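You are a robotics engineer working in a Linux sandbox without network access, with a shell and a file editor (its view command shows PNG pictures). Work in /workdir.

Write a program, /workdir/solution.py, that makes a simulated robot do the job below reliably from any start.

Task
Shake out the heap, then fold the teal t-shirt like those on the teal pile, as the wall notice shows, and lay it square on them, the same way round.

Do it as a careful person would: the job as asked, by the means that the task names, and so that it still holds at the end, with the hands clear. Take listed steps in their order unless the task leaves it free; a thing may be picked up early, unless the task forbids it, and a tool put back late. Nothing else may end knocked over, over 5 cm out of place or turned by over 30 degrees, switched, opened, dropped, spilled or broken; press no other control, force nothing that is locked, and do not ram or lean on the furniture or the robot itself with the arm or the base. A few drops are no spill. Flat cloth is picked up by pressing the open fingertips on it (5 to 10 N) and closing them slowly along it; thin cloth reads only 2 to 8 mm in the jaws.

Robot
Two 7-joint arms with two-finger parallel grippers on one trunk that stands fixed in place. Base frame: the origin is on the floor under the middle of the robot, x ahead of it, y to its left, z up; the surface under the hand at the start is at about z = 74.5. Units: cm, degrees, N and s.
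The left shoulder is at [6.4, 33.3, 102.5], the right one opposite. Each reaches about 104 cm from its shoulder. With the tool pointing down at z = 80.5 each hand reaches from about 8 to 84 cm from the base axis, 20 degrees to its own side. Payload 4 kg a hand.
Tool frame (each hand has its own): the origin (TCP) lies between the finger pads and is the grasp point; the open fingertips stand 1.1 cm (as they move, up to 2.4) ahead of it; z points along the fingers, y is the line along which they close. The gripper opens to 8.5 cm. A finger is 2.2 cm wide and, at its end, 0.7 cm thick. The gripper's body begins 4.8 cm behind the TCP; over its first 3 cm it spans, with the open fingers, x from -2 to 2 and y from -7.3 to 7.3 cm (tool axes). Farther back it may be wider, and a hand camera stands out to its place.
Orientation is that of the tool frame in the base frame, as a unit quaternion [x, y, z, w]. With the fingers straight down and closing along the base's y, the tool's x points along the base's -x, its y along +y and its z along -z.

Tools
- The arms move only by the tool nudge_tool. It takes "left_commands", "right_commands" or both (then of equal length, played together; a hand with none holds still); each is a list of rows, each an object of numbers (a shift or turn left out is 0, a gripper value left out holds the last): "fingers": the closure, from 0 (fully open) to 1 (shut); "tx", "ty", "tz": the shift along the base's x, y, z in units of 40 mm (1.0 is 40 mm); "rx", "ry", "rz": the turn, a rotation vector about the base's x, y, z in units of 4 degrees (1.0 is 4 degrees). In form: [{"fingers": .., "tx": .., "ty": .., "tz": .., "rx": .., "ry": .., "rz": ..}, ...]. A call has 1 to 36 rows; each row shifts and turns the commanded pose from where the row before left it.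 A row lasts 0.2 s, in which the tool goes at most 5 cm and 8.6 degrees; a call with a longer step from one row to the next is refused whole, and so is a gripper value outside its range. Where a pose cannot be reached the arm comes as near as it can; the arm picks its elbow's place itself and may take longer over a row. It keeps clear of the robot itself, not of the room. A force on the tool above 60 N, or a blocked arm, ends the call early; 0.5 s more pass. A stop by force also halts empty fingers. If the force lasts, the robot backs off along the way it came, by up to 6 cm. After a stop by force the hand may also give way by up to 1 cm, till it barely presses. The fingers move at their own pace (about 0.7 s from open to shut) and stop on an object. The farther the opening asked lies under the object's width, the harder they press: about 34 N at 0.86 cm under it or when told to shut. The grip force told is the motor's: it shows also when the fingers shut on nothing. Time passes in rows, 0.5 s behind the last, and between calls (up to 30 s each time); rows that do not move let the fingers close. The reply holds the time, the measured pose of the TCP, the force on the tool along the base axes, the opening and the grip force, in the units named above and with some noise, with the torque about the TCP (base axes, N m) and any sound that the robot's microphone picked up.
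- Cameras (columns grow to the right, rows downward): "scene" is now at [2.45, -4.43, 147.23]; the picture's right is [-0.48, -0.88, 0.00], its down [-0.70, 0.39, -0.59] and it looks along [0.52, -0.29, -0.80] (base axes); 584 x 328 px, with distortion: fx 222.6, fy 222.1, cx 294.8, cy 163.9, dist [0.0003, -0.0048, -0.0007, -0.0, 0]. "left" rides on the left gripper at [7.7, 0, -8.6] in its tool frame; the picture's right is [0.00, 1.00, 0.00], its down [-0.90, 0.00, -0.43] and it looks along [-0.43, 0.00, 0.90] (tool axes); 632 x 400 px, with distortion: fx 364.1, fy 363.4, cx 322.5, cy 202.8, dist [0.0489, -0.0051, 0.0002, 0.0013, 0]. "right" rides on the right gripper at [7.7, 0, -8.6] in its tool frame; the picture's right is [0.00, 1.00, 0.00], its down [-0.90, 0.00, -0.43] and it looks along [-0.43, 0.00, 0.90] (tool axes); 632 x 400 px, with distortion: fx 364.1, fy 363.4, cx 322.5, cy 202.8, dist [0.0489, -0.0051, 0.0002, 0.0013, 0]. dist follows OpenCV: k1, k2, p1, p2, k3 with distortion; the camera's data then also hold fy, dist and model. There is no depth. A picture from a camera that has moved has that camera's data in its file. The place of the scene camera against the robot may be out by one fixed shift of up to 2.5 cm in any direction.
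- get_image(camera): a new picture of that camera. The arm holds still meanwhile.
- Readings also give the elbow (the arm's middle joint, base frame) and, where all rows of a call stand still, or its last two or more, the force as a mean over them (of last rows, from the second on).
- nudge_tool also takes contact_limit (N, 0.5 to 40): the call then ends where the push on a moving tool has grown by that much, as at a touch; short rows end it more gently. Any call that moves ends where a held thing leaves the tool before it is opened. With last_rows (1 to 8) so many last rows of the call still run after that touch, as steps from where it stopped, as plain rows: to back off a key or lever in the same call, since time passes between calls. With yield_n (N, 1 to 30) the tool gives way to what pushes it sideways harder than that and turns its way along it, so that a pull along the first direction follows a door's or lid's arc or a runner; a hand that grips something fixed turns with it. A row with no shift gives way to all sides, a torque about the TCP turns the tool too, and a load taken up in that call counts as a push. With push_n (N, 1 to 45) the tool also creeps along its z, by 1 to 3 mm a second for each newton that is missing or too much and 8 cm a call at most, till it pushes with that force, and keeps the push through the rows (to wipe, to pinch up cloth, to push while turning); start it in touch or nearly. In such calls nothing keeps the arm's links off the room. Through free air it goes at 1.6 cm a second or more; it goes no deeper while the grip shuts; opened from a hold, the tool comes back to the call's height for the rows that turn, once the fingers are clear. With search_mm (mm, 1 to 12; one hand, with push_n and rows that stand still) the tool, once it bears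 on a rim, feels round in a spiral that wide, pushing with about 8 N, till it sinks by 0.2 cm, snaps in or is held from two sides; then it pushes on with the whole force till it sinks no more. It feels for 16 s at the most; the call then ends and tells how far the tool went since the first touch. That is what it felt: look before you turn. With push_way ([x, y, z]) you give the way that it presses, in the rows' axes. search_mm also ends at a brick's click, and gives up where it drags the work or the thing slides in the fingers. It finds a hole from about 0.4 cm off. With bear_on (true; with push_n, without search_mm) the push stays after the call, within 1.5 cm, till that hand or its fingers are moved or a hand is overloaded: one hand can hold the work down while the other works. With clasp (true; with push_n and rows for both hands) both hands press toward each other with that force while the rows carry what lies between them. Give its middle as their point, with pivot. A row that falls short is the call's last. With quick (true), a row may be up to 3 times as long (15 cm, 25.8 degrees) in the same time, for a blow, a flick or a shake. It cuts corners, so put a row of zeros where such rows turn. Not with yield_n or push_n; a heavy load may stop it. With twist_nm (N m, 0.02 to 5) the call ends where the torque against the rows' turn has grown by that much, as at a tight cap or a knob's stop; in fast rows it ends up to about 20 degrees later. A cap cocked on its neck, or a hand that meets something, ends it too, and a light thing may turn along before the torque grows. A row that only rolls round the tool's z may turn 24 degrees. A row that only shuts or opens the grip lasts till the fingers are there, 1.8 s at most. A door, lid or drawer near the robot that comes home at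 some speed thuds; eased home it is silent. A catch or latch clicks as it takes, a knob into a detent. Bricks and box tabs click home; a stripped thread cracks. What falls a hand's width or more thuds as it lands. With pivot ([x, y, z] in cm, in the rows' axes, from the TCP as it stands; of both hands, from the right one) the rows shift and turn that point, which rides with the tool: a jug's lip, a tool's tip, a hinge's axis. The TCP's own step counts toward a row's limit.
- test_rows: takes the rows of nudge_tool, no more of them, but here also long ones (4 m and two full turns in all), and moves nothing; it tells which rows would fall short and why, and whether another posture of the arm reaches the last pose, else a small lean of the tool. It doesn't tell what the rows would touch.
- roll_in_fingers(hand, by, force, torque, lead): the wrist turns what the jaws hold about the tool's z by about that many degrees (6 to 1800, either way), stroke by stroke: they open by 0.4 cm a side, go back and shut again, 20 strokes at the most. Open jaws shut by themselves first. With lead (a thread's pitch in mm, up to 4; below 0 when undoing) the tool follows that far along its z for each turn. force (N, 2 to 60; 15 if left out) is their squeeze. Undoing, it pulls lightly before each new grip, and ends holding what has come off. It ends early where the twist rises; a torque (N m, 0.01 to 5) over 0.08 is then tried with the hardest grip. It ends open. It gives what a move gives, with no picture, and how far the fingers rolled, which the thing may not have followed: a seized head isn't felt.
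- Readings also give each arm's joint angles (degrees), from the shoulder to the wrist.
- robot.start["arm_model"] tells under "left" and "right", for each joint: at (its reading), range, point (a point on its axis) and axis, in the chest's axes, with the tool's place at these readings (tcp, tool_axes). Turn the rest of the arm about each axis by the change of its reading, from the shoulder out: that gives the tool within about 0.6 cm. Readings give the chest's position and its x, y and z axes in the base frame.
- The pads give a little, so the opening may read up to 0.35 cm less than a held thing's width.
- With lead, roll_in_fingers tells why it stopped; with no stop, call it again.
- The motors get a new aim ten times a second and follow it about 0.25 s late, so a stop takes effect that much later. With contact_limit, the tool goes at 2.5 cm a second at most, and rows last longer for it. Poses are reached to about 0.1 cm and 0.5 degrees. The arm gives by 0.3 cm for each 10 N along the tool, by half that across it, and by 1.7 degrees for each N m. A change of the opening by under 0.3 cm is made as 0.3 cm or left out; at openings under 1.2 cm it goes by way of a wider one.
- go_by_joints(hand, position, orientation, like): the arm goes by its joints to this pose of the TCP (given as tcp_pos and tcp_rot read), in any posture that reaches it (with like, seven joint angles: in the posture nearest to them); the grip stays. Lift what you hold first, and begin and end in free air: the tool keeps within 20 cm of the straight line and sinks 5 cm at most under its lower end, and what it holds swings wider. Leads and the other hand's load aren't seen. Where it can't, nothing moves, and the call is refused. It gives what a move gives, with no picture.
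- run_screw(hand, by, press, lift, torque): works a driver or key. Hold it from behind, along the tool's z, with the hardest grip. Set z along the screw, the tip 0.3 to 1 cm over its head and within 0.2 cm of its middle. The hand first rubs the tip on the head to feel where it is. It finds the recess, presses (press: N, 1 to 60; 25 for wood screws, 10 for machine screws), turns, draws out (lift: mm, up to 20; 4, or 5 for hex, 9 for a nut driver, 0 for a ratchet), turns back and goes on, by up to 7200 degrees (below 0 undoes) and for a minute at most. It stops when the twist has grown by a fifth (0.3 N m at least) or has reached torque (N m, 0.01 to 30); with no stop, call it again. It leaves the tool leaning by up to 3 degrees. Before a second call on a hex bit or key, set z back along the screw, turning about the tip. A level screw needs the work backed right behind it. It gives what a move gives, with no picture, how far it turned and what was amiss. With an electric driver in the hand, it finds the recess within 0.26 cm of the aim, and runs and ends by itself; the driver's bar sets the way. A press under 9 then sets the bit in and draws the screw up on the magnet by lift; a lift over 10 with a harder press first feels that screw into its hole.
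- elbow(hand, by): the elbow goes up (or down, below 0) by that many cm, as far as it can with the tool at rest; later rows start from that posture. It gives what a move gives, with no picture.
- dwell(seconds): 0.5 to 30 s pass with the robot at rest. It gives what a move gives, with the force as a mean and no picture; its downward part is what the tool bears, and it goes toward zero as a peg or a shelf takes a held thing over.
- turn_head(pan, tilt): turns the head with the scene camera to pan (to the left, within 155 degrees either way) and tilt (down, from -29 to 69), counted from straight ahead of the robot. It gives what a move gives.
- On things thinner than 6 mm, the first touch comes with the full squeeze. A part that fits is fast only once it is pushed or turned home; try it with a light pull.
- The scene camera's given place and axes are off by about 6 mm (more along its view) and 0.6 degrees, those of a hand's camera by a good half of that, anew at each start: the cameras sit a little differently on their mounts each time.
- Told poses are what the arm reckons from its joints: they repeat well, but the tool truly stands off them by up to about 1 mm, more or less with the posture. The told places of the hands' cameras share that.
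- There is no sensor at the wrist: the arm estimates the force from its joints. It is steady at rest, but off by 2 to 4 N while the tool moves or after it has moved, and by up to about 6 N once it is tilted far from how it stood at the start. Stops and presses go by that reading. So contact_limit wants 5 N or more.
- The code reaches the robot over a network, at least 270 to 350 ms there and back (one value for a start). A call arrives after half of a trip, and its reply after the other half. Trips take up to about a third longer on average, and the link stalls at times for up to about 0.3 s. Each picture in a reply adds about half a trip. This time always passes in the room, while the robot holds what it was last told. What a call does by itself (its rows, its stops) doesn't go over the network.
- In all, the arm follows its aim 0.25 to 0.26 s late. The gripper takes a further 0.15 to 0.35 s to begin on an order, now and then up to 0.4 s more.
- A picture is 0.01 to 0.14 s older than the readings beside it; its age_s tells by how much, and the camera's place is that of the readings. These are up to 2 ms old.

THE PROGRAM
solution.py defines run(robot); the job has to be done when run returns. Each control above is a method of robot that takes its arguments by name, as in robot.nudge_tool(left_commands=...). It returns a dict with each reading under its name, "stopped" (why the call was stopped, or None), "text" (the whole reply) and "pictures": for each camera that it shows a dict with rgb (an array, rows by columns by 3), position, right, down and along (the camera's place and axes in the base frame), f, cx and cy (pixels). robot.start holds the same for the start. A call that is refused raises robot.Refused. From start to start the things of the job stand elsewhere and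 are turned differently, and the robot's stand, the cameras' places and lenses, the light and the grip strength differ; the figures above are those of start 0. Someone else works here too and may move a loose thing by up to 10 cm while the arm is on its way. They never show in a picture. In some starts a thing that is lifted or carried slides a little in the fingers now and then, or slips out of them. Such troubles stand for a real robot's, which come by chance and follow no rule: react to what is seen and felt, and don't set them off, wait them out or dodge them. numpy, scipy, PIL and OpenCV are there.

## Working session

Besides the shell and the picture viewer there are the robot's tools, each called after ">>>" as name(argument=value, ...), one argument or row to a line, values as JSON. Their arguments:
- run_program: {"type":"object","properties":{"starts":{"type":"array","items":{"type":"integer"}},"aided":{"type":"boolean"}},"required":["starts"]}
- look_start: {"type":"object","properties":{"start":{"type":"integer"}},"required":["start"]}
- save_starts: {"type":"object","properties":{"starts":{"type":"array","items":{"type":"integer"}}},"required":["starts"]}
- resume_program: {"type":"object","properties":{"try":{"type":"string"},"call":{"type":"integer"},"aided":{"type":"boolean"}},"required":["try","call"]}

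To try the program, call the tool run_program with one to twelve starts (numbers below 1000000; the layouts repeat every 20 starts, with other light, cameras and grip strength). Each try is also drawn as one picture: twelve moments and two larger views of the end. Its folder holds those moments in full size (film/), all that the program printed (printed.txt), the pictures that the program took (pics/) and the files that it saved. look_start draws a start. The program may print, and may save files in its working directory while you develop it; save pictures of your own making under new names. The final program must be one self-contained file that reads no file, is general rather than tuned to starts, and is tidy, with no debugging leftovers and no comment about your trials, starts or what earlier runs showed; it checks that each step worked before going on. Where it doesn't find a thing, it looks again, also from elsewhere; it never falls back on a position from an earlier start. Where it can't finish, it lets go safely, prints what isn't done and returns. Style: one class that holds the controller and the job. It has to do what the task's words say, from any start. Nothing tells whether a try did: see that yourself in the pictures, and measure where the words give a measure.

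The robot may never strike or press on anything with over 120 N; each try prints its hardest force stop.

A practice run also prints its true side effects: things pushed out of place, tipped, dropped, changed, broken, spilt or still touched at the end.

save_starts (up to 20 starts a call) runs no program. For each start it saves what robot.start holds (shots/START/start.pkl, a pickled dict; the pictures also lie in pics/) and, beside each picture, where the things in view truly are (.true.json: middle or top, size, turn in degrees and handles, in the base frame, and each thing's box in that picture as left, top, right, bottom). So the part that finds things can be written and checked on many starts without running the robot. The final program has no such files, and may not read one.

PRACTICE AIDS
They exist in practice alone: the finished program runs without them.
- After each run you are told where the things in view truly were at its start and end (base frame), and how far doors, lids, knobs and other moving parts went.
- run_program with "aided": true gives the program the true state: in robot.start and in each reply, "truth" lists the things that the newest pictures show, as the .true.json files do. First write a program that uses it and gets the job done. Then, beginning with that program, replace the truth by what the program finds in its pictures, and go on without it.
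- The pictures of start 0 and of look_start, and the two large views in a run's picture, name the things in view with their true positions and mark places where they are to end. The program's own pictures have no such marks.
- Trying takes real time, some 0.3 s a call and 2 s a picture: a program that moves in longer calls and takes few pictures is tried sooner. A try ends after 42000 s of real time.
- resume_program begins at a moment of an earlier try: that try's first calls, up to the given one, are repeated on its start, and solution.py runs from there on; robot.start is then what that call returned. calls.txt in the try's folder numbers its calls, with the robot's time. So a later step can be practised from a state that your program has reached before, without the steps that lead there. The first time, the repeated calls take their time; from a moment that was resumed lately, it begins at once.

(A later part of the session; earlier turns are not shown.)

```bash
cd /workdir/dev; cat src/d2_fold.py src/e_pile.py
```

```text
    # ------------------------------------------------------------ folding

    def find_side(self, side, guess):
        """One side of the open shirt: the frames of its body and its sleeve, and the corner of its hem."""
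        spots = place(guess, [[14 * side, 8], [0, 38], [20 * side, 50]])
        cloth = self.shirt_in(self.look(np.maximum(spots, (-20, 60))), place(guess, [0, 35]))
        body, body_share = fit(cloth, flank(side), around(guess, 5, 8))
        arm, _ = fit(cloth, sleeve(side), around(body, 3, 8))
        _, arm_share = fit(cloth, sleeve(side, cuff=()), arm, scales=(1, 1))
        corner = edge_along(cloth, place(body, [17 * side, 2.5]), body[2] + 90 - 90 * side, 11)
        self.end = place(guess, [TIP[0] * side, TIP[1]])
        if body_share < .45 or arm_share < .55 or corner is None:
            raise RuntimeError("the shirt does not lie open")
        return SimpleNamespace(side=side, cloth=cloth, body=body, arm=arm, corner=corner,
                               slack=within(arm, corner)[1] - 2.5, flat=body_share > .6 and arm_share > .78)

    def take_side(self, found, far=None):
        """Pinch a side at its hem and its sleeve. Returns how far apart the hands then hold it taut."""
        turn = found.body[2]
        near = dict(at=found.corner - 1.1 * found.side * unit(turn), closing=turn - 20 * (found.side > 0), gap=4.5, pitch=10)
        far = far or sleeve_top(found.arm, found.side)
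        self.pinch({L: near, R: far}, rise=1.5)
        return np.linalg.norm(far["at"] - near["at"]) + np.clip(found.slack, 0, 2.5) + .3

    def fold_sides(self):
        """Lay the shirt out until it lies flat and face down, and fold both sides in."""
        for _ in range(LAYS):
            found = self.find_side(-1, OPENED)
            if found.cloth.printed < 20:
                self.fold_left_side(found)
                found = self.find_side(1, LAID)
                if self.fold_right_side(found):
                    return
            self.lay_to_the_right(self.take_side(found))
        raise RuntimeError("the shirt does not come to lie flat")

    def fold_left_side(self, found):
        """Lift the shirt by its left side, lay it out smooth, and fold that side in."""
        span = self.take_side(found)
        u, v = LAID[:2] + (0, 3.5)
        near = [pose((u + 5, v), 25, 80, 30), pose((u + 19, v), 52, 72, 50), pose((u + 30, v), 60, 60, 58),
                pose((u + 29.5, v), 46, 60, 52), pose((u - 8, v), 9, 85, 20), pose((u - 20, v), 3.5, 90, 20)]
        far = [pose((u - 1, 0), 29, 100, 45), pose((u + 22, 0), 61, 102, 65), pose((u + 40, 0), 68, 98, 70),
               pose((u + 27.5, 0), 53, 104, 58), pose((u - 10, 0), 14, 104, 45), pose((u - 21, 0), 6, 115, 52)]
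        self.go(abreast(near, far, span))
        self.play()
        ends = abreast([pose((u - 2.5, v + .3), 2, 90, 15)], [pose((u + 3.2, 0), 2.8, 98, 40)], span - .3)
        self.go({hand: arc(self.poses[hand], ends[hand][0], rise) for hand, rise in ((L, 2), (R, 5))}, step=3.5)
        self.release((L, R), 0, stroke=4.5)

    def fold_right_side(self, found):
        """Fold the other side in, if it lies flat and the first fold is straight and well placed."""
        cloth, arm = found.cloth, found.arm
        line, bulge = fold_line(cloth, found.body, -1, np.arange(4, 57, 2))
        halves = within(line, [found.body[:2], place(arm, [0, NAPE[1]])])[:, 0]
        tip = cloth.rim[np.argmin(np.linalg.norm(cloth.rim - place(arm, np.add(TIP, (4, 0))), axis=1))]
        tucked = TIP[0] - within(arm, tip)[0]
        astray = np.abs(halves - LEFT_PART).max()
        if not found.flat or bulge > 2 or astray > 3 or tucked > 6.5 or found.slack > 5.5:
            return False
        self.take_side(found, dict(at=tip - unit(line[2]), closing=line[2], gap=4.5, pitch=10))
        corner, tip = within(line, [found.corner, tip])
        rippled = np.clip(2 * PIT[0] - corner[0] - (LAID[0] + .85 - line[0]), 0, 4)    # hem that is not in view
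        width = STRIP[1] + np.clip(halves[1] - LEFT_PART[1], -1.2, 1)
        ends = {L: [2 * STRIP[0] + 7.7 - corner[0] - 1.5 * rippled, corner[1] + 1.5],
                R: [2 * width + 3 - tip[0], tip[1]]}
        paths = {}
        for hand, height, rise in ((L, 2, 3), (R, 2.8, 8)):
            lean_u, lean_v, heading = self.poses[hand][3:]
            paths[hand] = arc(self.poses[hand], np.r_[place(line, ends[hand]), height, -lean_u, lean_v, 180 - heading], rise)
        self.go(paths, step=3.5)
        self.release((L, R), line[2] + 180, stroke=4.5)
        return True

    def find_strip(self):
        """The shirt with its sides in: its patch, the frame along its left edge and the grips on its hem."""
        cloth = self.shirt_in(self.look(place(LAID, [[0, 50], [0, 30], [0, 10]]), .8), place(LAID, [0, 33]))
        frame, size = box(cloth)
        self.end = place(frame, size / 2)
        frame[:2] = place(frame, [0, -size[1] / 2])
        (left, right), bulges = zip(*(fold_line(cloth, frame, side, np.arange(4, 57, 2)) for side in (-1, 1)))
        widths = within(left, place(right, [[0, 4], [0, 56]]))[:, 0]
        if np.abs(widths - STRIP).max() > 3.5 or max(bulges) > 2.5 or abs(size[1] - NECK[1]) > 4:
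            raise RuntimeError("the sides are not folded in neatly")
        hem, _ = fold_line(cloth, np.r_[place(left, [widths[0] / 2, 10]), left[2] - 90], 1, np.arange(-9, 9.1, 1.5))
        grips = {}
        for hand, side in ((L, -1), (R, 1)):
            edge = edge_along(cloth, place(hem, [-3, 0]), hem[2] + 90 * side, 20)
            if edge is None:
                raise RuntimeError("the hem is not in view")
            along = side * np.clip(side * within(hem, edge)[1] - 2.5, 8, 13)
            edge = edge_along(cloth, place(hem, [-3, along]), hem[2], 6)
            at = place(hem, [np.clip(0 if edge is None else within(hem, edge)[0], -1, 1) - .6, along])
            grips[hand] = dict(at=at, closing=left[2] + 90, gap=4, scoop=6, firm=True, heading=180)
        return cloth, left, grips

    def fold_hem(self):
        """Draw the shirt nearer by its hem, see where the collar has come to, and lay the hem up."""
        cloth, left, grips = self.find_strip()
        rim = within(left, cloth.rim)
        rim, top = np.roll(rim, -np.argmin(rim[:, 1]), axis=0), rim[:, 1].max()
        shoulders = outline(rim[rim[:, 1] > top - 18])
        marks = {hand: within(left, grips[hand]["at"]) + (apart, 0) for hand, apart in ((L, -.3), (R, .3))}
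        start = (grips[L]["at"][1] + grips[R]["at"][1]) / 2
        self.pinch(grips)
        self.go({hand: [pose(place(left, mark + (0, v - start)), height, 90, lean, self.poses[hand][5])
                        for v, height, lean in ((43, 9, 0), (29.5, 23, 0), (44, 25, 8), (52, 23, 20))]
                 for hand, mark in marks.items()}, step=4)
        self.play()

        expected = np.r_[place(left, [0, 83.5 - left[1] - top]), left[2]]
        view = self.view(L, .8)
        view.seen &= MAP_V > 64
        frame, share = fit(self.shirt_in(view, place(expected, [WIDTH / 2, top - 6])), shoulders, around(expected, 3, 4))
        if share < .6:
            frame = expected
        fold = top - .75 - LENGTH
        self.go({hand: [pose(place(frame, [x + HEM_SHIFT, 2 * fold - 2 - y - short]), height, 90, lean, self.poses[hand][5])
                        for short, height, lean in ((11.5, 16, 10), (0, 3, 0 if hand == L else -20))]
                 for hand, (x, y) in marks.items()}, step=4)
        self.release((L, R), frame[2] + 90, stroke=3.5)

    # ------------------------------------------------------------ the pile

    def view_pile(self, near):
        """The patch of the pile, with whatever lies on it; or None."""
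        return patch(self.look(near, PILE_TOP + (.3 if self.stacked else -.6)), near, least=300)

    def find_pile(self, near):
        """Look at the pile from right above it, and note its frame and its outline."""
        shape = self.pile_shape if self.stacked else outline(HALF * [(-1, .75), (-1, -1), (1, -1), (1, .75)])
        for _ in range(4):
            cloth = self.view_pile(near)
            if cloth is None:
                near = np.array([(near[0] + 30) % 90, 78.])
                continue
            frame, share = fit(cloth, shape, [np.r_[at, turn] for at in (cloth.points.mean(0), near)
                                              for turn in range(-30, 31, 15)])
            if share > .5 and np.linalg.norm(frame[:2] - near) < 9:
                self.pile, self.pile_shape = frame, outline(within(frame, cloth.rim))
                return frame
            near = frame[:2]
        raise RuntimeError("the pile is not in view")

    def push_pile(self, goal):
        """Slide the pile along one arc to a frame, with both open fingertips against a long side."""
        start = self.pile
        turn, chord = goal[2] - start[2], goal[:2] - start[:2]
        way = within(np.r_[0, 0, start[2] + turn / 2], chord)
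        side = -np.sign(way[0])
        offset = np.clip((side * WIDTH / 2 * way[1] - 300 * np.radians(turn)) / way[0], -11, 11)
        frames = [np.r_[start[:2] + share * place([0, 0, turn * (share - 1) / 2], chord), start[2] + turn * share]
                  for share in np.linspace(0, 1, 7)]

        def against(frame, clear):
            at = place(frame, [side * (WIDTH / 2 + 1.1 + clear), offset])
            return stance(R, at, frame[2] + 90, OPEN, .35, pitch=0 if side > 0 else 25, heading=0, firm=True)

        ready = against(start, 3.5)
        self.go({R: [shifted(ready, up=16), shifted(ready, up=4.5)]}, gaps={R: OPEN})
        self.play()
        self.go({R: ready})
        self.play(contact_limit=15)
        if self.poses[R][2] > ready[2] + 1.5:           # the fingers came down on something
            return self.find_pile(start[:2])
        self.go({R: against(start, -1)}, step=1.2)
        self.go({R: [against(frame, 0) for frame in frames[1:]]}, step=3)
        self.go({R: against(goal, 3.5)}, step=2)
        self.play()
        return self.find_pile(goal[:2])

    def move_pile(self, goal, tolerance):
        """Push the pile until it lies near a frame: within `tolerance` across, along and in turn."""
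        for _ in range(6):
            miss = np.r_[within(goal, self.pile[:2]), self.pile[2] - goal[2]]
            if np.all(np.abs(miss) < tolerance):
                return
            if abs(miss[0]) < max(1.5 * abs(miss[1]), abs(miss[2]) / 3):     # too near to steer: take a new run
                self.push_pile(np.r_[place(self.pile, [12 if goal[0] < 40 else -12, 0]), self.pile[2]])
            elif abs(miss[0]) > 30 and self.stacked:
                self.push_pile(np.r_[(self.pile + goal)[:2] / 2, (self.pile[2] + 2 * bearing(goal - self.pile) + goal[2]) / 4])
            else:
                self.push_pile(goal)
        raise RuntimeError("the pile did not go where it was pushed")
```

```bash
cd /workdir/dev; cat src/f_stack.py src/g_job.py src/z_run.py; cat x30.py hooks.py build.sh sub.py
```

```text
    # ------------------------------------------------------------ turning over onto the pile

    def find_package(self, near):
        """Look at the folded shirt from above: its frame and size."""
        frame, size = box(self.shirt_in(self.look(near, 1.0), near))
        if abs(size[0] - WIDTH) > 4.5 or abs(size[1] - LENGTH) > 4.5:
            raise RuntimeError("the folded shirt is not the size of those on the pile")
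        return frame, size

    def slide(self, start, goal, marks, height, force):
        """Slide the folded shirt from one frame to another, with fingertips pressed on these marks."""
        closing = {L: bearing(start[:2] - SHOULDER[L][:2]) - 95, R: start[2]}
        starts, ends = ({hand: stance(hand, place(frame, mark), closing[hand], 2, height, pitch=18)
                         for hand, mark in marks.items()} for frame in (start, goal))
        self.go({hand: [shifted(p, up=10), shifted(p, up=3)] for hand, p in starts.items()}, gaps={L: 2, R: 2})
        self.go(starts, step=1.5)
        self.play()
        self.bear(starts, force)
        self.go({hand: shifted(p, up=self.poses[hand][2] - starts[hand][2]) for hand, p in ends.items()}, step=3)
        self.creep({L: 2, R: 2}, 1, up=.01)
        self.go({hand: shifted(p, up=8) for hand, p in ends.items()})

    def slide_package(self):
        """Draw the folded shirt to the left, to make room for the pile."""
        frame, size = self.find_package(np.array([LAID[0], 66]))
        self.slide(frame, PACKAGE, {L: (5, 4.5) - size / 2, R: (6.5, 24) - size / 2}, .6, 8)

    def fetch_pile(self):
        """Slide the pile up beside the folded shirt, where both hands reach it."""
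        frame, size = self.package = self.find_package(PACKAGE[:2])
        self.home = self.find_pile(self.pile[:2])
        for room, tolerance in ((10, (5, 3, 10)), (2.3, (1, 2, 5))):
            self.move_pile(np.r_[place(frame, [(size[0] + WIDTH) / 2 + room, -1.7]), frame[2] + 5], tolerance)

    def turn_over(self):
        """Take the left edge with both hands and roll the shirt over, low, onto the pile.

        The hands turn with the cloth, as far as the arms allow, so that its halves keep together.
        """
        frame, size = self.package
        cloth = self.shirt_in(self.look(frame[:2], 1.0), frame[:2])
        grips, ends = {}, {}
        for hand, inside, inward, bite, gap, lean, beyond in (
                (L, 8 - size / 2, frame[2] + 45, *CORNER, dict(scoop=22, pitch=10), (-3.2, .9)),
                (R, (0, 24 - size[1] / 2), frame[2], 2.35, 5.5, dict(scoop=18, pitch=25), (.7, .9))):
            edge = edge_along(cloth, place(frame, inside), inward + 180, 22)
            if edge is None:
                raise RuntimeError("the folded shirt's edge is not in view")
            grips[hand] = dict(lean, at=edge + bite * unit(inward), closing=inward, gap=gap, heading=inward + 90, firm=True)
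            ends[hand] = place(self.pile, within(frame, edge + (bite + gap / 2 - 2.75) * unit(inward)) * [-1, 1] + beyond)
        self.pinch(grips, force=9, rise=1.5, sweep=SWEEP)
        self.stacked = True
        way, near, far = self.pile[2] - 5, self.poses[L], self.poses[R]
        paths = {L: [], R: []}
        for share, height, turned in (.1, 6.3, 12), (.27, 9.7, 36), (.6, 10.5, 64), (.82, 10.5, 80), (1, 6, 80):
            over = Rotation.from_rotvec(np.r_[unit(way + 90), 0] * turned, degrees=True).as_matrix()
            paths[R].append(pose_from(np.r_[far[:2] + share * (ends[R] - far[:2]), height], over @ attitude(far), far[5]))
            paths[L].append(np.r_[near[:2] + share * (ends[L] - near[:2]), height,
                                  near[3:5] + share * ((22, 24) - near[3:5]), near[5] - 50 * share ** .8])
        self.go(paths, step=4)
        self.creep({L: 2.2, R: 2.2}, 4, .15 * unit(way), .02)
        self.go({L: shifted(self.poses[L], 3.5 * unit(way - 22)), R: shifted(self.poses[R], 4.5 * unit(way))}, step=2)
        self.go({hand: shifted(self.poses[hand], up=7) for hand in paths})

    def view_stack(self):
        cloth = self.view_pile(self.pile[:2])
        if cloth is None or cloth.printed < 50:
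            raise RuntimeError("the shirt does not lie face up on the pile")
        return cloth

    def square_up(self):
        """Slide the shirt on the pile until their edges agree."""
        for _ in range(2):
            both, _ = fit(self.view_stack(), self.pile_shape, self.pile, scales=(5,) * 5)
            frame = self.pile + 1.8 * (both - self.pile)        # only the edges that overhang show in the outline
            corners = HALF * [(-1, -1), (1, -1), (1, 1), (-1, 1)]
            if not 1.2 < np.abs(within(self.pile, place(frame, corners)) - corners).max() < 8:
                return
            lead = {y: within(frame, place(self.pile, [0, y]))[0] for y in (-13, 6)}
            marks = {L: (np.clip(5 * lead[-13], -7, 3), -13), R: (np.clip(5 * lead[6], -7, 7), 6)}
            self.slide(frame, self.pile, marks, PILE_TOP + .8, 5)

    def check_stack(self):
        """See that the shirt lies square and smooth on the pile, with its print in the middle."""
        cloth = self.view_stack()
        self.pile_shape = outline(within(self.pile, cloth.rim))
        pictures = [self.picture(R)]
        for way, up in ((10, 0), -12), ((-20, 0), 0):
            self.go({R: shifted(self.poses[R], way, up)})
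            self.play()
            pictures.append(self.picture(R))
        places, heights = relief(pictures, self.pile)
        inner = np.all(np.abs(places) < HALF - 2.5, axis=-1) & (places[..., 1] < 6)
        faults = {"it overhangs the pile": (np.abs(self.pile_shape[0]) - HALF).max() > 2.5,
                  "it leaves part of the pile bare": np.mean(heights[inner] > .5) < .95,
                  "its collar is off the middle": abs(within(self.pile, cloth.ink).mean(0)[0]) > 3,
                  "part of it stands up": np.percentile(heights, 99) - np.median(heights) > 1.9}
        if any(faults.values()):
            raise RuntimeError(", ".join(fault for fault, found in faults.items() if found))

    def return_pile(self):
        """Slide the pile back to where it stood."""
        if self.home is not None:
            self.move_pile(self.home, (2, 2.5, 10))
            self.home = None

    # ------------------------------------------------------------ the job

    def let_go(self, hands=(L, R)):
        """Open these hands and lift them clear."""
        self.creep({hand: np.clip(self.gap(hand), 4.5, OPEN) for hand in hands}, 5)
        self.go({hand: shifted(self.poses[hand], up=max(0, 12 - self.poses[hand][2])) for hand in hands})
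        if L in hands:
            self.go({L: self.aside()})
        self.play(closing=hands)

    def lay_aside(self):
        """Draw out on the table what a hand still holds, and note where a sleeve is to be expected."""
        if self.stacked:
            return
        if self.holds(R):
            self.let_go([L])
            self.go({R: [shifted(self.poses[R], up=max(0, 30 - self.poses[R][2])),
                         pose((-30, 96), 58, 125, 72), pose((-32, 62), 6, 110, 20)]})
            self.end = np.array([-32, 62])
        elif self.holds(L):
            self.let_go([R])
            self.go({R: pose((40, 72), 45, 70, 20)})
            self.go({L: [pose((-5, 60), 58, 75, 58), pose((-42, 58), 6, 100, 20)]})
            self.end = np.array([35, 64])
        self.play()

    def clear_pile(self):
        """Take the shirt off the pile again, if it lies there: by an end that trails, or by a shoulder."""
        if not self.stacked:
            return
        cloth = patch(self.look(self.pile[:2] - (8, 0), 2), self.pile[:2], least=300)
        if cloth is None:
            raise RuntimeError("the pile is not in view")
        beyond = (np.abs(within(self.pile, cloth.rim)) - HALF).max(1) * (cloth.rim[:, 1] > NEAR_EDGE + 2)
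        if beyond.max() > 8:
            tip = cloth.rim[np.argmax(beyond)]
            grip = dict(at=tip - 3 * unit(outward(cloth, tip)), closing=outward(cloth, tip) + 90, height=.4)
        else:
            grip = dict(at=place(self.pile, [9, 12]), closing=self.pile[2] + 90, height=PILE_TOP + .5)
        self.pinch({R: dict(grip, gap=6)})
        self.stacked = False
        self.lay_aside()
        self.let_go()

    def attempt(self, *steps):
        """Take these steps in turn. Returns what went wrong, with the hands free, or None."""
        try:
            for step in steps:
                step()
            return None
        except (RuntimeError, self.robot.Refused) as error:
            trouble = f"{step.__name__.replace('_', ' ')}: {error}"
        for remedy in (self.lay_aside, self.let_go, self.let_go):
            self.rows = []
            for hand in (L, R):
                self.resync(hand)
            try:
                remedy()
            except (RuntimeError, self.robot.Refused):
                continue
            if remedy == self.let_go:
                break
        return trouble

    def locate_pile(self):
        self.find_pile(np.array([60, 77.]) if self.pile is None else self.pile[:2])

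    def work(self):
        """Do the job, beginning anew from the heap where a step goes wrong."""
        for _ in range(ATTEMPTS):
            trouble = self.attempt(
                self.clear_pile, self.locate_pile, self.return_pile,
                self.hang_and_shake, self.spread_by_the_ends, self.lay_by_a_side,
                self.fold_sides, self.fold_hem,
                self.slide_package, self.fetch_pile, self.turn_over, self.square_up, self.check_stack)
            if trouble is None:
                break
            print(f"A step went wrong ({trouble}).")
            if self.reading["t"] > PATIENCE:
                break
        if trouble:
            print("Not done: the shirt does not lie neatly folded on the pile.")
        if self.attempt(self.return_pile) and self.attempt(self.locate_pile, self.return_pile):
            print("Not done: the pile is not back in its place.")


def run(robot):
    ShirtFolder(robot).work()
k=start_no(); V={}
if k%4>=2: V.update(HEM_SHIFT=0,SWEEP=1.5)
if k%2==1: V.update(CORNER=(1.7,4.3))
globals().update(V)
LAST={}
def peek(c):
    pinch,rel,check=c.pinch,relief,c.check_stack
    def r2(P,f):
        pl,H=rel(P,f); LAST.update(pl=pl,H=H); inner=np.all(np.abs(pl)<HALF-2.5,axis=-1)&(pl[...,1]<6)
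        c.log(f'   relief med {np.median(H):.1f} p99 {np.percentile(H,99):.1f} cover {(H[inner]>.5).mean():.2f} over {(np.abs(c.pile_shape[0])-HALF).max():.1f} pile',f); return pl,H
    globals()['relief']=r2
    def p(grips,**k):
        c.log('   grips',[(h[0],np.round(g['at'],1).tolist(),stance(h,**g)[3:].round().tolist()) for h,g in grips.items()]); pinch(grips,**k)
        if c.step=='turn_over': c.robot.get_image(camera=L); c.robot.get_image(camera=R)
    c.pinch=p
    def judged(tag):
        c.log('==',tag); sh=c.pile_shape; LAST.clear()
        try: check(); c.log('   PASS')
        except RuntimeError as e: c.log('   FAIL',e)
        return sh
    su=c.square_up
    def square_up(): c.pile_shape=judged('landed'); c.log('== squaring'); su()
    def check_stack():
        judged('squared')
        if LAST:
            pl,H=LAST['pl'],ndimage.gaussian_filter(LAST['H'],4)*np.all(np.abs(LAST['pl'])<HALF-1.5,axis=-1)
            if H.max()-np.median(H)>1.1:
                at=pl.reshape(-1,2)[H.argmax()]; c.log('== pat',at); q=stance(R,place(c.pile,at),c.pile[2]+90,3,PILE_TOP+.7)
                c.go({R:[shifted(q,up=10),shifted(q,up=4)]},gaps={R:3}); c.go({R:q},step=1.5); c.play(); c.bear([R],12); c.go({R:shifted(q,up=8)}); judged('patted')
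        if k%3==0 and not hasattr(c,'once'): c.once=1; raise RuntimeError('forced')
    c.square_up,c.check_stack=square_up,check_stack
    for s in 'clear_pile return_pile let_go lay_aside hang_and_shake spread_by_the_ends lay_by_a_side lay_to_the_right find_side fold_left_side fold_right_side find_strip fold_hem slide_package fetch_pile turn_over square_up check_stack'.split():
        def w(*a,f=getattr(c,s),s=s):
            c.log('==',s); c.step=s; r=f(*a)
            if s=='find_side': c.log('   side',r.side,'flat',r.flat,'printed',round(r.cloth.printed),'slack',round(r.slack,1))
            if s=='find_strip': c.log('== hem_up')
            return r
        w.__name__=s; setattr(c,s,w)
def job(c):
    c.log(V); peek(c); c.robot.turn_head(pan=-38,tilt=42); c.work()
def run(robot): dev(robot,job,minutes=180)


# ---- dev hooks
import json, os, sys, time
np.set_printoptions(precision=1, suppress=True, linewidth=190)
DRY = bool(os.environ.get('DRY'))
def start_no():
    try: return int(os.getcwd().split('start')[-1])
    except Exception: return int(os.environ.get('START', 0))
def tt(p): return (np.asarray(p, float) - ORIGIN) @ AXES.T
class Spy:
    def __init__(s, r):
        s.r = r; s.start = r.start; s.Refused = r.Refused; s.t0 = time.time(); s.out = sys.stdout if DRY else open('log.txt', 'w'); s.n = 0; s.last = r.start; s.slabs = None; s.shirt = None; s.prev = ''; s.limit = None
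        s.log('begin', time.strftime('%H:%M:%S'))
    def log(s, *a): s.out.write(' '.join(map(str, a)) + '\n'); s.out.flush()
    def who(s):
        f = sys._getframe(2); o = []
        while f:
            if f.f_code.co_name not in ('play', 'view', 'run', 'dev', '<module>', 'f', 'work') and 'self' in f.f_locals and isinstance(f.f_locals['self'], ShirtFolder): o.append(f.f_code.co_name)
            f = f.f_back
        return '<'.join(o[:2])
    def nudge_tool(s, **k):
        if s.limit and time.time() > s.limit: raise KeyboardInterrupt
        r = s.last = s.r.nudge_tool(**k); s.n += 1; o = f"#{s.n}[{r['t']:.1f}|{time.time()-s.t0:.0f}] {s.who()}({len(k.get('left_commands') or k.get('right_commands'))})"
        for h in (L, R):
            if h + '_commands' in k:
                p = tt(np.array(r[h+'_tcp_pos']) + 2.4 * Rotation.from_quat(r[h+'_tcp_rot']).as_matrix()[:, 2])
                o += f" {h[0].upper()}{p} F{(AXES@r[h+'_ft_force']).round().astype(int)} g{r[h+'_finger_gap']:.2f}" + (f" q{','.join(str(round(x)) for x in r[h+'_joint angles'])}" if DRY or r['stopped'] or len(k.get(h+'_commands')) > 9 else '')
        for l in r['text'].split('\n'):
            if l and not l.startswith(('t:', 'left_', 'right_', 'chest', 'head pan', 'stops so far', 'taken')) and 'allow a turn' not in l: o += '\n   ! ' + l[:200]
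        s.log(o); return r
    def get_image(s, camera):
        r = s.r.get_image(camera=camera); s.n += 1; tr = r.get('truth'); o = ''; sl = []
        for t in (tr['things'] if isinstance(tr, dict) else tr or []):
            if 'own_corners' in t: s.shirt = t; o += f" shirt {tt(t['own_corners']).round(1).tolist()} neck {tt(t['neck'])} open {t['lies_open']} top {t['top_z']-74.5:.1f}"
            elif 'folded' in t['name']: sl.append(np.r_[tt(t['centre']), t['yaw'] + 135])
        if sl: s.slabs = sorted(sl, key=lambda x: -x[2]); o += ' pile ' + ' '.join(str(x[[0, 1, 3]]) for x in s.slabs)
        s.log(f'#{s.n} pic {camera}' + (o if o != s.prev else '')); s.prev = o; return r
    def turn_head(s, **k): s.n += 1; s.last = s.r.turn_head(**k); return s.last
    def elbow(s, **k):
        s.n += 1; s.last = r = s.r.elbow(**k); s.log(f"#{s.n}[{r['t']:.1f}] elbow {k} q{np.round(r[k['hand']+'_joint angles'])} {r['stopped']}"); return r
    def go_by_joints(s, **k):
        s.n += 1; s.last = r = s.r.go_by_joints(**k); s.log(f"#{s.n}[{r['t']:.1f}] joints {k['hand']} like{np.round(k['like'])} q{np.round(r[k['hand']+'_joint angles'])} {r['stopped']}"); return r
    def dwell(s, **k): s.n += 1; s.last = s.r.dwell(**k); return s.last
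def dev(robot, f, minutes=None):
    spy = Spy(robot); c = ShirtFolder(spy); c.log = spy.log; g = globals(); g['print'] = spy.log
    if minutes: spy.limit = time.time() + 60 * minutes
    for name in ('fit', 'box', 'fold_line'):
        def wrap(fn=g[name], name=name):
            def w(*a, **k):
                r = fn(*a, **k); spy.log('  ', name, sys._getframe(1).f_code.co_name, r[0], np.round(r[1], 2).tolist()); return r
            return w
        g[name] = wrap()
    try: f(c)
    except RuntimeError as e: spy.log('ERROR', e)
    except KeyboardInterrupt: spy.log('LATE')
    finally: json.dump({k: np.asarray(v).tolist() for k, v in spy.last.items() if 'joint angles' in k or 'gap' in k}, open('end.json', 'w'))
#!/bin/sh
# build.sh [experiment]: solution.py = src/* (+ hooks + experiment)
cd /workdir/dev
if [ -n "$1" ]; then cat src/[a-y]*_*.py hooks.py $1.py > ../solution.py; else cat src/*.py > ../solution.py; fi
def sub(f,a,b):
    f='/workdir/dev/'+f; s=open(f).read(); assert s.count(a)==1,(f,a,s.count(a)); open(f,'w').write(s.replace(a,b))
A,B,C,D1,D2,E_,F,G=('src/'+n for n in 'a_base.py b_ctl.py c_grip.py d1_open.py d2_fold.py e_pile.py f_stack.py g_job.py'.split())
```

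```bash
cd /workdir; ls dev runs | head -300 | tr '\n' ' '
```

```text
dev: __pycache__ a.pkl a.png a123.png a456.png af.pkl b.pkl b.png b123.png b456.png batch.t0 bf.pkl bot.py build.sh cloth.py dry.py dry2.py e1.py e2.py e3.py e4.py e5.py e6.py e7.py e8.py e9.py exp006.py exp019.py exp020.py exp021.py exp022.py fl.py fl2.py fl3.py geo.py hands.py hm.py hooks.py ix.py jit.py k1.py k2.py kin.py l1.py l2.py l3.py l4.py l5.py l6.py l7.py l8.py l9.py lib.py loc.py m0.py m1.py m2.py m2b.py m3.py m4.py m5.py m6.py m7.py m8.py mock.py mont.py n0.py n1.py o.png o1.png o2.png o3.png o_hm.png ox1.png ox2.png p1.py p2.py par.sh per.py q1.py q2.py q3.py q4.py r.png r2.pkl r3.pkl r4.pkl render.py run2.sh s.png s2.pkl s3.pkl s4.pkl script.py seq.py src src_026 src_027 src_028 src_029 src_030 src_pre7 st.py sub.py t1.py t10.py t11.py t12.py t13.py t14.py t15.py t2.py t3.py t4.py t5.py t6.py t7.py t8.py t9.py tl.py tm.py tv.py two.sh v2.py x23.py x24.py x25.py x27.py x28.py x29.py x30.py y0.py y0b.py z0.py z1.py z2.py z3.py z4.py z5.py z6.py z7.py z8.py  runs: 002_start1 003_start0 004_start0 005_start0 005_start1 005_start10 005_start11 005_start2 005_start3 005_start4 005_start5 005_start6 005_start7 005_start8 005_start9 006_start0 007_start0 008_start0 009_start0 010_start0 011_start0 012_start0 013_start0 014_start0 015_start0 016_start0 017_start0 018_start0 019_start0 020_start0 021_start0 022_start0 023_start0 023_start1 023_start2 023_start3 023_start4 023_start7 024_start0 025_start0 025_start1 025_start2 025_start3 026_start0 026_start1 026_start2 026_start3 027_start10 027_start11 027_start12 027_start13 027_start14 027_start15 027_start4 027_start5 027_start6 027_start7 027_start8 027_start9 028_start16 028_start17 028_start18 028_start19 028_start20 028_start21 028_start22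 028_start23 028_start26 028_start28 028_start32 028_start33 029_start40 029_start41 029_start42 029_start43 029_start44 029_start45 029_start46 029_start47 029_start48 029_start49 029_start50 029_start51 030_start52 030_start53 030_start54 030_start55 030_start56 030_start57 030_start58 030_start59 030_start60 030_start61 030_start62 030_start63 
```

```bash
cd /workdir/dev; cat q4.py z6.py z8.py z7.py; cat dry2.py script.py | head -220
```

```text
from t1 import *
obs={52:.6,53:3.1,57:2.5,60:2.4,54:2.9,55:.4,58:1.5,59:.1,62:-.1,63:1.0}
for k in range(52,64):
    r=f'030_start{k}'; G=looks(r)
    for s in [g for g in G if g.step=='find_side' and g.prev=='fold_left_side']:
        body,arm=frames(s)[:2]; cl=x.patch(view(s),(-16,85)); line,bulge=x.fold_line(cl,body,-1,np.arange(4,57,2))
        h=x.within(line,[body[:2],x.place(arm,[0,64.1])])[:,0]; tip=cl.rim[np.argmin(np.linalg.norm(cl.rim-x.place(arm,np.add(x.TIP,(4,0))),axis=1))]
        print(k,s.call,'halves',h,'tucked',round(37-x.within(arm,tip)[0],1),'line',line)
    t=[g for g in G if g.step=='find_strip']
    if t and k in obs:
        t=t[0]; cl=x.patch(view(t,.8),(-16,85)); F=frames(t); left,right,hem=F[1],F[2],F[3]; rim=x.within(left,cl.rim); top=rim[:,1].max()
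        def ex(y,a): e=x.edge_along(cl,x.place(left,[13,y]),left[2]+a,25); return x.within(left,e)[0]
        g=x.within(left,np.array(t.grips)) if t.grips else x.within(left,np.array([g for g in G if g.step=='hem_up'][0].grips)) if 0 else None
        y0=x.within(left,hem[:2])[1]; sh=1.2*(k%4<2); L=open(f'/workdir/runs/{r}/log.txt').read(); fh=re.findall(r'fit fold_hem (\[[^\]]*\]) ([\d.]+)',L)[0]
        print('     left x at hem %.1f, y15 %.1f, y30 %.1f, y45 %.1f, top-10 %.1f | right hem %.1f top-10 %.1f'%(ex(y0+3,180),ex(15,180),ex(30,180),ex(45,180),ex(top-10,180),ex(y0+3,0),ex(top-10,0)),'pred %.1f obs %.1f'%(ex(y0+3,180)-.3+sh-ex(top-10,180),obs[k]),'left',left,fh)
"""z6.py STEP runs: zoomed stack (first attempt) with the true pile outline, and its heights"""
from hm import *
from z2 import rect
ST=sys.argv[1]; ims=[]; hs=[]
for k in sys.argv[2:]:
    r=k if '_' in k else f'030_start{k}'; L=open(f'/workdir/runs/{r}/log.txt').read()
    G=[g for g in groups(r) if g.step==ST]
    if not G: continue
    g=G[0]; i=L.index('== '+ST+'\n'); j=L.find('== ',i+3); seg=L[:j if j>0 else None]
    fr=np.array([m for m in re.findall(r' pic .* pile \[([^\]]*)\]',seg)][-1].split(),float); top=float(re.findall(r' top ([\d.]+)',seg)[-1])-3.9
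    P=[pic(r,n) for n in g.pics if 'right' in n][-3:]
    H,rgb,q=heights(P,fr,half=(18,22),px=6); a,b=np.meshgrid(np.arange(-18,18,1/9),np.arange(22,-22,-1/9)); Hs=cv2.resize(nd.gaussian_filter(H,3),a.shape[::-1])
    c,w=(t.astype(np.float32) for t in x.project(P[0],np.dstack([x.place(fr,np.dstack([a,b])),Hs]))); im=cv2.remap(P[0]['rgb'].astype(np.float32),c,w,cv2.INTER_CUBIC)
    teal=im[...,1]>im[...,0]*1.3; im=(150*(im/np.median(im[...,1][teal])).clip(0,9)**1.8).clip(0,255).astype(np.uint8)
    h=cv2.resize(cv2.applyColorMap(np.clip((H-3.9)/6*255,0,255).astype(np.uint8),cv2.COLORMAP_JET)[...,::-1],a.shape[::-1])
    for m in (im,h): cv2.rectangle(m,(int(3.7*9),int(3.4*9)),(int(32.3*9),int(40.6*9)),(255,0,0) if m is im else (255,255,255))
    cv2.putText(im,f'{k} top {top:.1f}',(3,14),0,.5,(200,0,0)); ims.append(im); hs.append(h)
sheet(ims+hs,len(ims))
"""z8.py STEP runs: raw zoom of the stack from the right and cross-sections"""
from hm import *
ST=sys.argv[1]; ims=[]; pl=[]
for k in sys.argv[2:]:
    r=k if '_' in k else f'030_start{k}'; L=open(f'/workdir/runs/{r}/log.txt').read()
    g=[g for g in groups(r) if g.step==ST][0]; i=L.index('== '+ST+'\n'); j=L.find('== ',i+3); seg=L[:j if j>0 else None]
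    fr=np.array(re.findall(r' pic .* pile \[([^\]]*)\]',seg)[-1].split(),float); P=[pic(r,n) for n in g.pics if 'right' in n][-3:]
    p=P[1]; c,w=x.project(p,np.r_[x.place(fr,[3,0]),5.]); c=int(np.clip(c,130,632-130)); w=int(np.clip(w,165,400-165))
    im=p['rgb'][w-165:w+165,c-130:c+130].astype(np.float32); teal=im[...,1]>im[...,0]*1.3
    im=(150*(im/np.median(im[...,1][teal]))**1.8).clip(0,255).astype(np.uint8); im=cv2.resize(im,None,fx=1.45,fy=1.45,interpolation=cv2.INTER_CUBIC); cv2.putText(im,k,(3,14),0,.5,(200,0,0)); ims.append(im)
    H,_,q=heights(P,fr,half=(18,22),px=6); b=np.full(im.shape,255,np.uint8); s=im.shape[1]/36
    for n,y in enumerate((12,6,0,-6,-12)):
        base=85+n*92; h=H[int((22-y)*6)]-3.9; cv2.line(b,(int(3.7*s),base),(int(32.3*s),base),(0,0,0))
        for z in (1,2,3,4): cv2.line(b,(0,int(base-z*s*1.5)),(999,int(base-z*s*1.5)),(225,225,225))
        cv2.polylines(b,[np.c_[np.arange(len(h))/6*s,base-h.clip(-.5,6)*s*1.5].astype(np.int32)],False,(200,0,0),1); cv2.putText(b,f'y{y}',(2,base-60),0,.4,(0,0,0))
    pl.append(b)
sheet(ims+pl,len(ims))
"""z7.py runs: strip, package (mirrored), slid package (mirrored), landing"""
from z2 import *
ims=[]
for k in sys.argv[1:]:
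    r=f'030_start{k}' if '_' not in k else k; G=looks(r); L=open(f'/workdir/runs/{r}/log.txt').read()
    a=[g for g in G if g.step=='slide_package'][0]; b=[g for g in G if g.step=='fetch_pile' and 'box' in g.fits[0]][0]; c=[g for g in G if g.step=='landed'][0]
    i=L.index('== landed'); fr=np.array(re.findall(r' pic .* pile \[([^\]]*)\]',L[:L.index('== squaring')])[-1].split(),float)
    gaps=re.findall(r' g([\d.]+)',[l for l in L[:i].split('\n') if 'pinch<turn_over' in l][-1])
    print(k,frames(a)[0],a.fits[0].split(']')[1],frames(b)[0],b.fits[0].split(']')[1],'gaps',gaps,'pile',x.within(frames(b)[0],fr[:2]),round(fr[2]-frames(b)[0][2],1))
    for g,f,h,m in ((a,frames(a)[0],1.5,1),(b,frames(b)[0],1.5,1),(c,fr,5.3,0)):
        im=rect(pic(r,g.pics[0]),f,h,half=(18,21),px=8,mirror=m); cv2.putText(im,f'{k} {g.step}',(3,12),0,.45,(200,0,0)); ims.append(im)
n=len(ims)//3; sheet(ims[0::3]+ims[1::3]+ims[2::3],n)
"""dry2.py START [end.json]: kinematic run of solution.py with drawn pictures"""
import sys,os,json,importlib.util
sys.path.insert(0,'/workdir/dev'); os.environ['DRY']='1'; os.environ['START']=sys.argv[1]
from mock import *
import cv2
sp=importlib.util.spec_from_file_location('sol','/workdir/solution.py'); x=importlib.util.module_from_spec(sp); sp.loader.exec_module(x)
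class M(Mock):
    things={}
    def nudge_tool(s,**k):
        r=Mock.nudge_tool(s,**k); r['text']+=f"clear {s.clear} j6 {np.round(s.j6)} dq {s.dq:.0f}"*bool(s.clear[0]<14 or s.j6[0]<9 or s.dq>22 or s.j6[1]>112); return r
    def rep(s):
        r=Mock.rep(s)
        for h in s.arm:
            c,Rm,_,_=s.arm[h].fk(s.q[h]); z=c[2]-74.5+(2.4-x.fingertip_retreat(s.gap[h]))*Rm[2,2]-1.1*abs(Rm[2,0])-(s.gap[h]/2+.7)*abs(Rm[2,1]); r[h+'_ft_force']=np.array([0,0,max(0,-24*z)])
        return r
    def elbow(s,hand,by):
        c,Rm,_,_=s.arm[hand].fk(s.q[hand]); s.q[hand]=s.arm[hand].ik(c,Rm,s.q[hand],n=150,up=.5)[0]; s.t+=2; return s.rep()
    def get_image(s,camera):
        p=dict(s.start['pictures'][camera]); s.t+=.4
        if camera!='scene':
            c,Rm,_,_=s.arm[camera].fk(s.q[camera]); p.update(position=c+Rm@[7.7,0,-8.6],right=Rm@[0,1,0],down=Rm@[-.903,0,-.43],along=Rm@[-.43,0,.903])
        im=np.full(p['rgb'].shape,(150,160,158),np.uint8)
        for nm,(poly,z) in s.things.items():
            P=x.outline(np.r_[poly,poly[:1]])[0]; cv2.fillPoly(im,[(np.stack(x.project(p,np.c_[P,0*P[:,0]+z]),1).clip(-3e3,3e3)*8).astype(np.int32)],(200,190,120) if nm=='ink' else (40,110,115),shift=3)
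        p['rgb']=im; return {'pictures':{camera:p}}
m=M(int(sys.argv[1]))
if len(sys.argv)>2:
    st=json.load(open(sys.argv[2]))
    for h in ('left','right'): m.q[h]=np.array(st[h+'_joint angles'],float); m.gap[h]=st[h+'_finger_gap']
    m.start={**m.start,**m.rep(),'pictures':m.start['pictures']}
def slab(F,w=28.6,h=37.2): return x.place(F,np.array([(-1,-1),(1,-1),(1,1),(-1,1)])*[w/2,h/2])
half=np.array([x.HEM,x.PIT,x.CUFF,x.TIP,x.SLEEVE_TOP,x.SHOULDER_END,x.NECK]); SHIRT=np.r_[half,[(0,64.5)],half[::-1]*[-1,1]]
def after(name,f):
    if hasattr(x.ShirtFolder,name):
        o=getattr(x.ShirtFolder,name)
        def w(c,*a,**k): r=o(c,*a,**k); f(c,*a); return r
        w.__name__=name; setattr(x.ShirtFolder,name,w)
m.things['pile']=slab(eval(os.environ.get('PILE','(65.7,76.2,-4)'))),3.3
fp0=x.ShirtFolder.find_pile
def find_pile(self,near):
    f=sys._getframe(1)
    if f.f_code.co_name=='push_pile': m.things.update(pile=(slab(f.f_locals['goal']+eval(os.environ.get('ERR','0'))),3.3)); [m.things.pop(n,0) for n in ('shirt','ink') if self.stacked]
    return fp0(self,near)
x.ShirtFolder.find_pile=find_pile
if os.path.exists('/workdir/dev/script.py'): exec(open('/workdir/dev/script.py').read())
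os.makedirs('/tmp/dry',exist_ok=True); os.chdir('/tmp/dry'); x.run(m)
src=open('/workdir/solution.py').read()
def put(P,z=.5): m.things['shirt']=(np.array(P,float),z)
A=int(sys.argv[1]) in (0,3,5,6,8,9,11,12,15,18,19)
blob=np.array([(-11,73)])+13*x.unit(np.arange(0,360,30)); tip=np.array((.3,63) if A else (-24,85.)); d=x.unit(x.bearing(tip-(-11,73))+90)
hull=cv2.convexHull(blob.astype(np.float32))[:,0]
if len(sys.argv)<=2:
    put(hull,1); m.things['lobe']=(np.array([(-11,73)+4*d,tip+(tip-(-11,73))*.2+3*d,tip+(tip-(-11,73))*.2-3*d,(-11,73)-4*d]),1)
else: put(slab((-9.3,69,-6),30.5,35.2),1.)
def f(c): m.things.pop('lobe',None); put([(-36,62),(-20,56),(20,60),(28,64),(20,68),(-20,74)],1)
after('hang_and_shake',f)
def f(c):
    corner,tip=c.poses[x.L][:2],c.poses[x.R][:2]; turn=x.bearing(tip-corner)-x.bearing(np.add(x.TIP,x.HEM))
    F=np.r_[corner-x.place([0,0,turn],[2.5-x.HEM[0],3]),turn]; print('diag',F); put(x.place(F,SHIRT))
after('spread_by_the_ends',f)
after('lay_to_the_right',lambda c,*a:put(x.place([-3,51.5,-6],SHIRT)))
after('fold_left_side',lambda c,*a:put(x.place(x.LAID-[0,float(os.environ.get('DV',3)),0],np.c_[np.maximum(SHIRT[:,0],-12.5),SHIRT[:,1]])))
after('fold_right_side',lambda c,*a:put(x.place(x.LAID-[0,float(os.environ.get('DV',3)),0],np.c_[np.clip(SHIRT[:,0],-12.5,14.5),SHIRT[:,1]])))
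after('fold_hem',lambda c:put(slab((-16.5,65.5,-1),28.4,37.3),1.))
view0=x.ShirtFolder.view
def view1(c,hand,*a):
    if sys._getframe(1).f_code.co_name=='fold_hem': put(np.maximum(m.things['shirt'][0]-(.5,31.5),(-99,47)),.8)
    return view0(c,hand,*a)
x.ShirtFolder.view=view1
after('slide_package',lambda c:put(slab(x.PACKAGE,28.4,37.3),1.))
def f(c,*a):
    F=c.pile+eval(os.environ.get('OFF','(2,-1.5,4)')); m.things['shirt']=(slab(F,28.4,36),5); m.things['ink']=(slab(F,10,11),5)
after('turn_over',f)
def f(c,start,goal,*a):
    if c.stacked: m.things['shirt']=(slab(goal,28.4,36),5); m.things['ink']=(slab(goal,10,11),5)
after('slide',f)
def f(c,*a):
    if c.stacked: m.things.pop('shirt',0); m.things.pop('ink',0)
after('check_stack',f)
pin0=x.ShirtFolder.lay_aside
def la(c):
    if not c.stacked: m.things.pop('ink',0)
    return pin0(c)
la.__name__='lay_aside'; x.ShirtFolder.lay_aside=la
FAIL=os.environ.get('FAIL')
if FAIL:
    name,nth=FAIL.split(':'); cnt=[0]; nt=M.nudge_tool
    def bad(s,**k):
        r=nt(s,**k); f=sys._getframe(); names=[]
        while f: names.append(f.f_code.co_name); f=f.f_back
        if name in names:
            cnt[0]+=1
            if cnt[0]==int(nth): r['stopped']='test'; r['text']='stopped in row 3: test'
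        return r
    M.nudge_tool=bad
    def heap(c,*a):
        if c.stacked: return
        m.things['shirt']=(hull+(-14,0),1); m.things['lobe']=(np.array([(-25,73)+4*d,tip+(tip-(-11,73))*.2+3*d-(14,0),tip+(tip-(-11,73))*.2-3*d-(14,0),(-25,73)-4*d]),1)
    after('let_go',heap)
```

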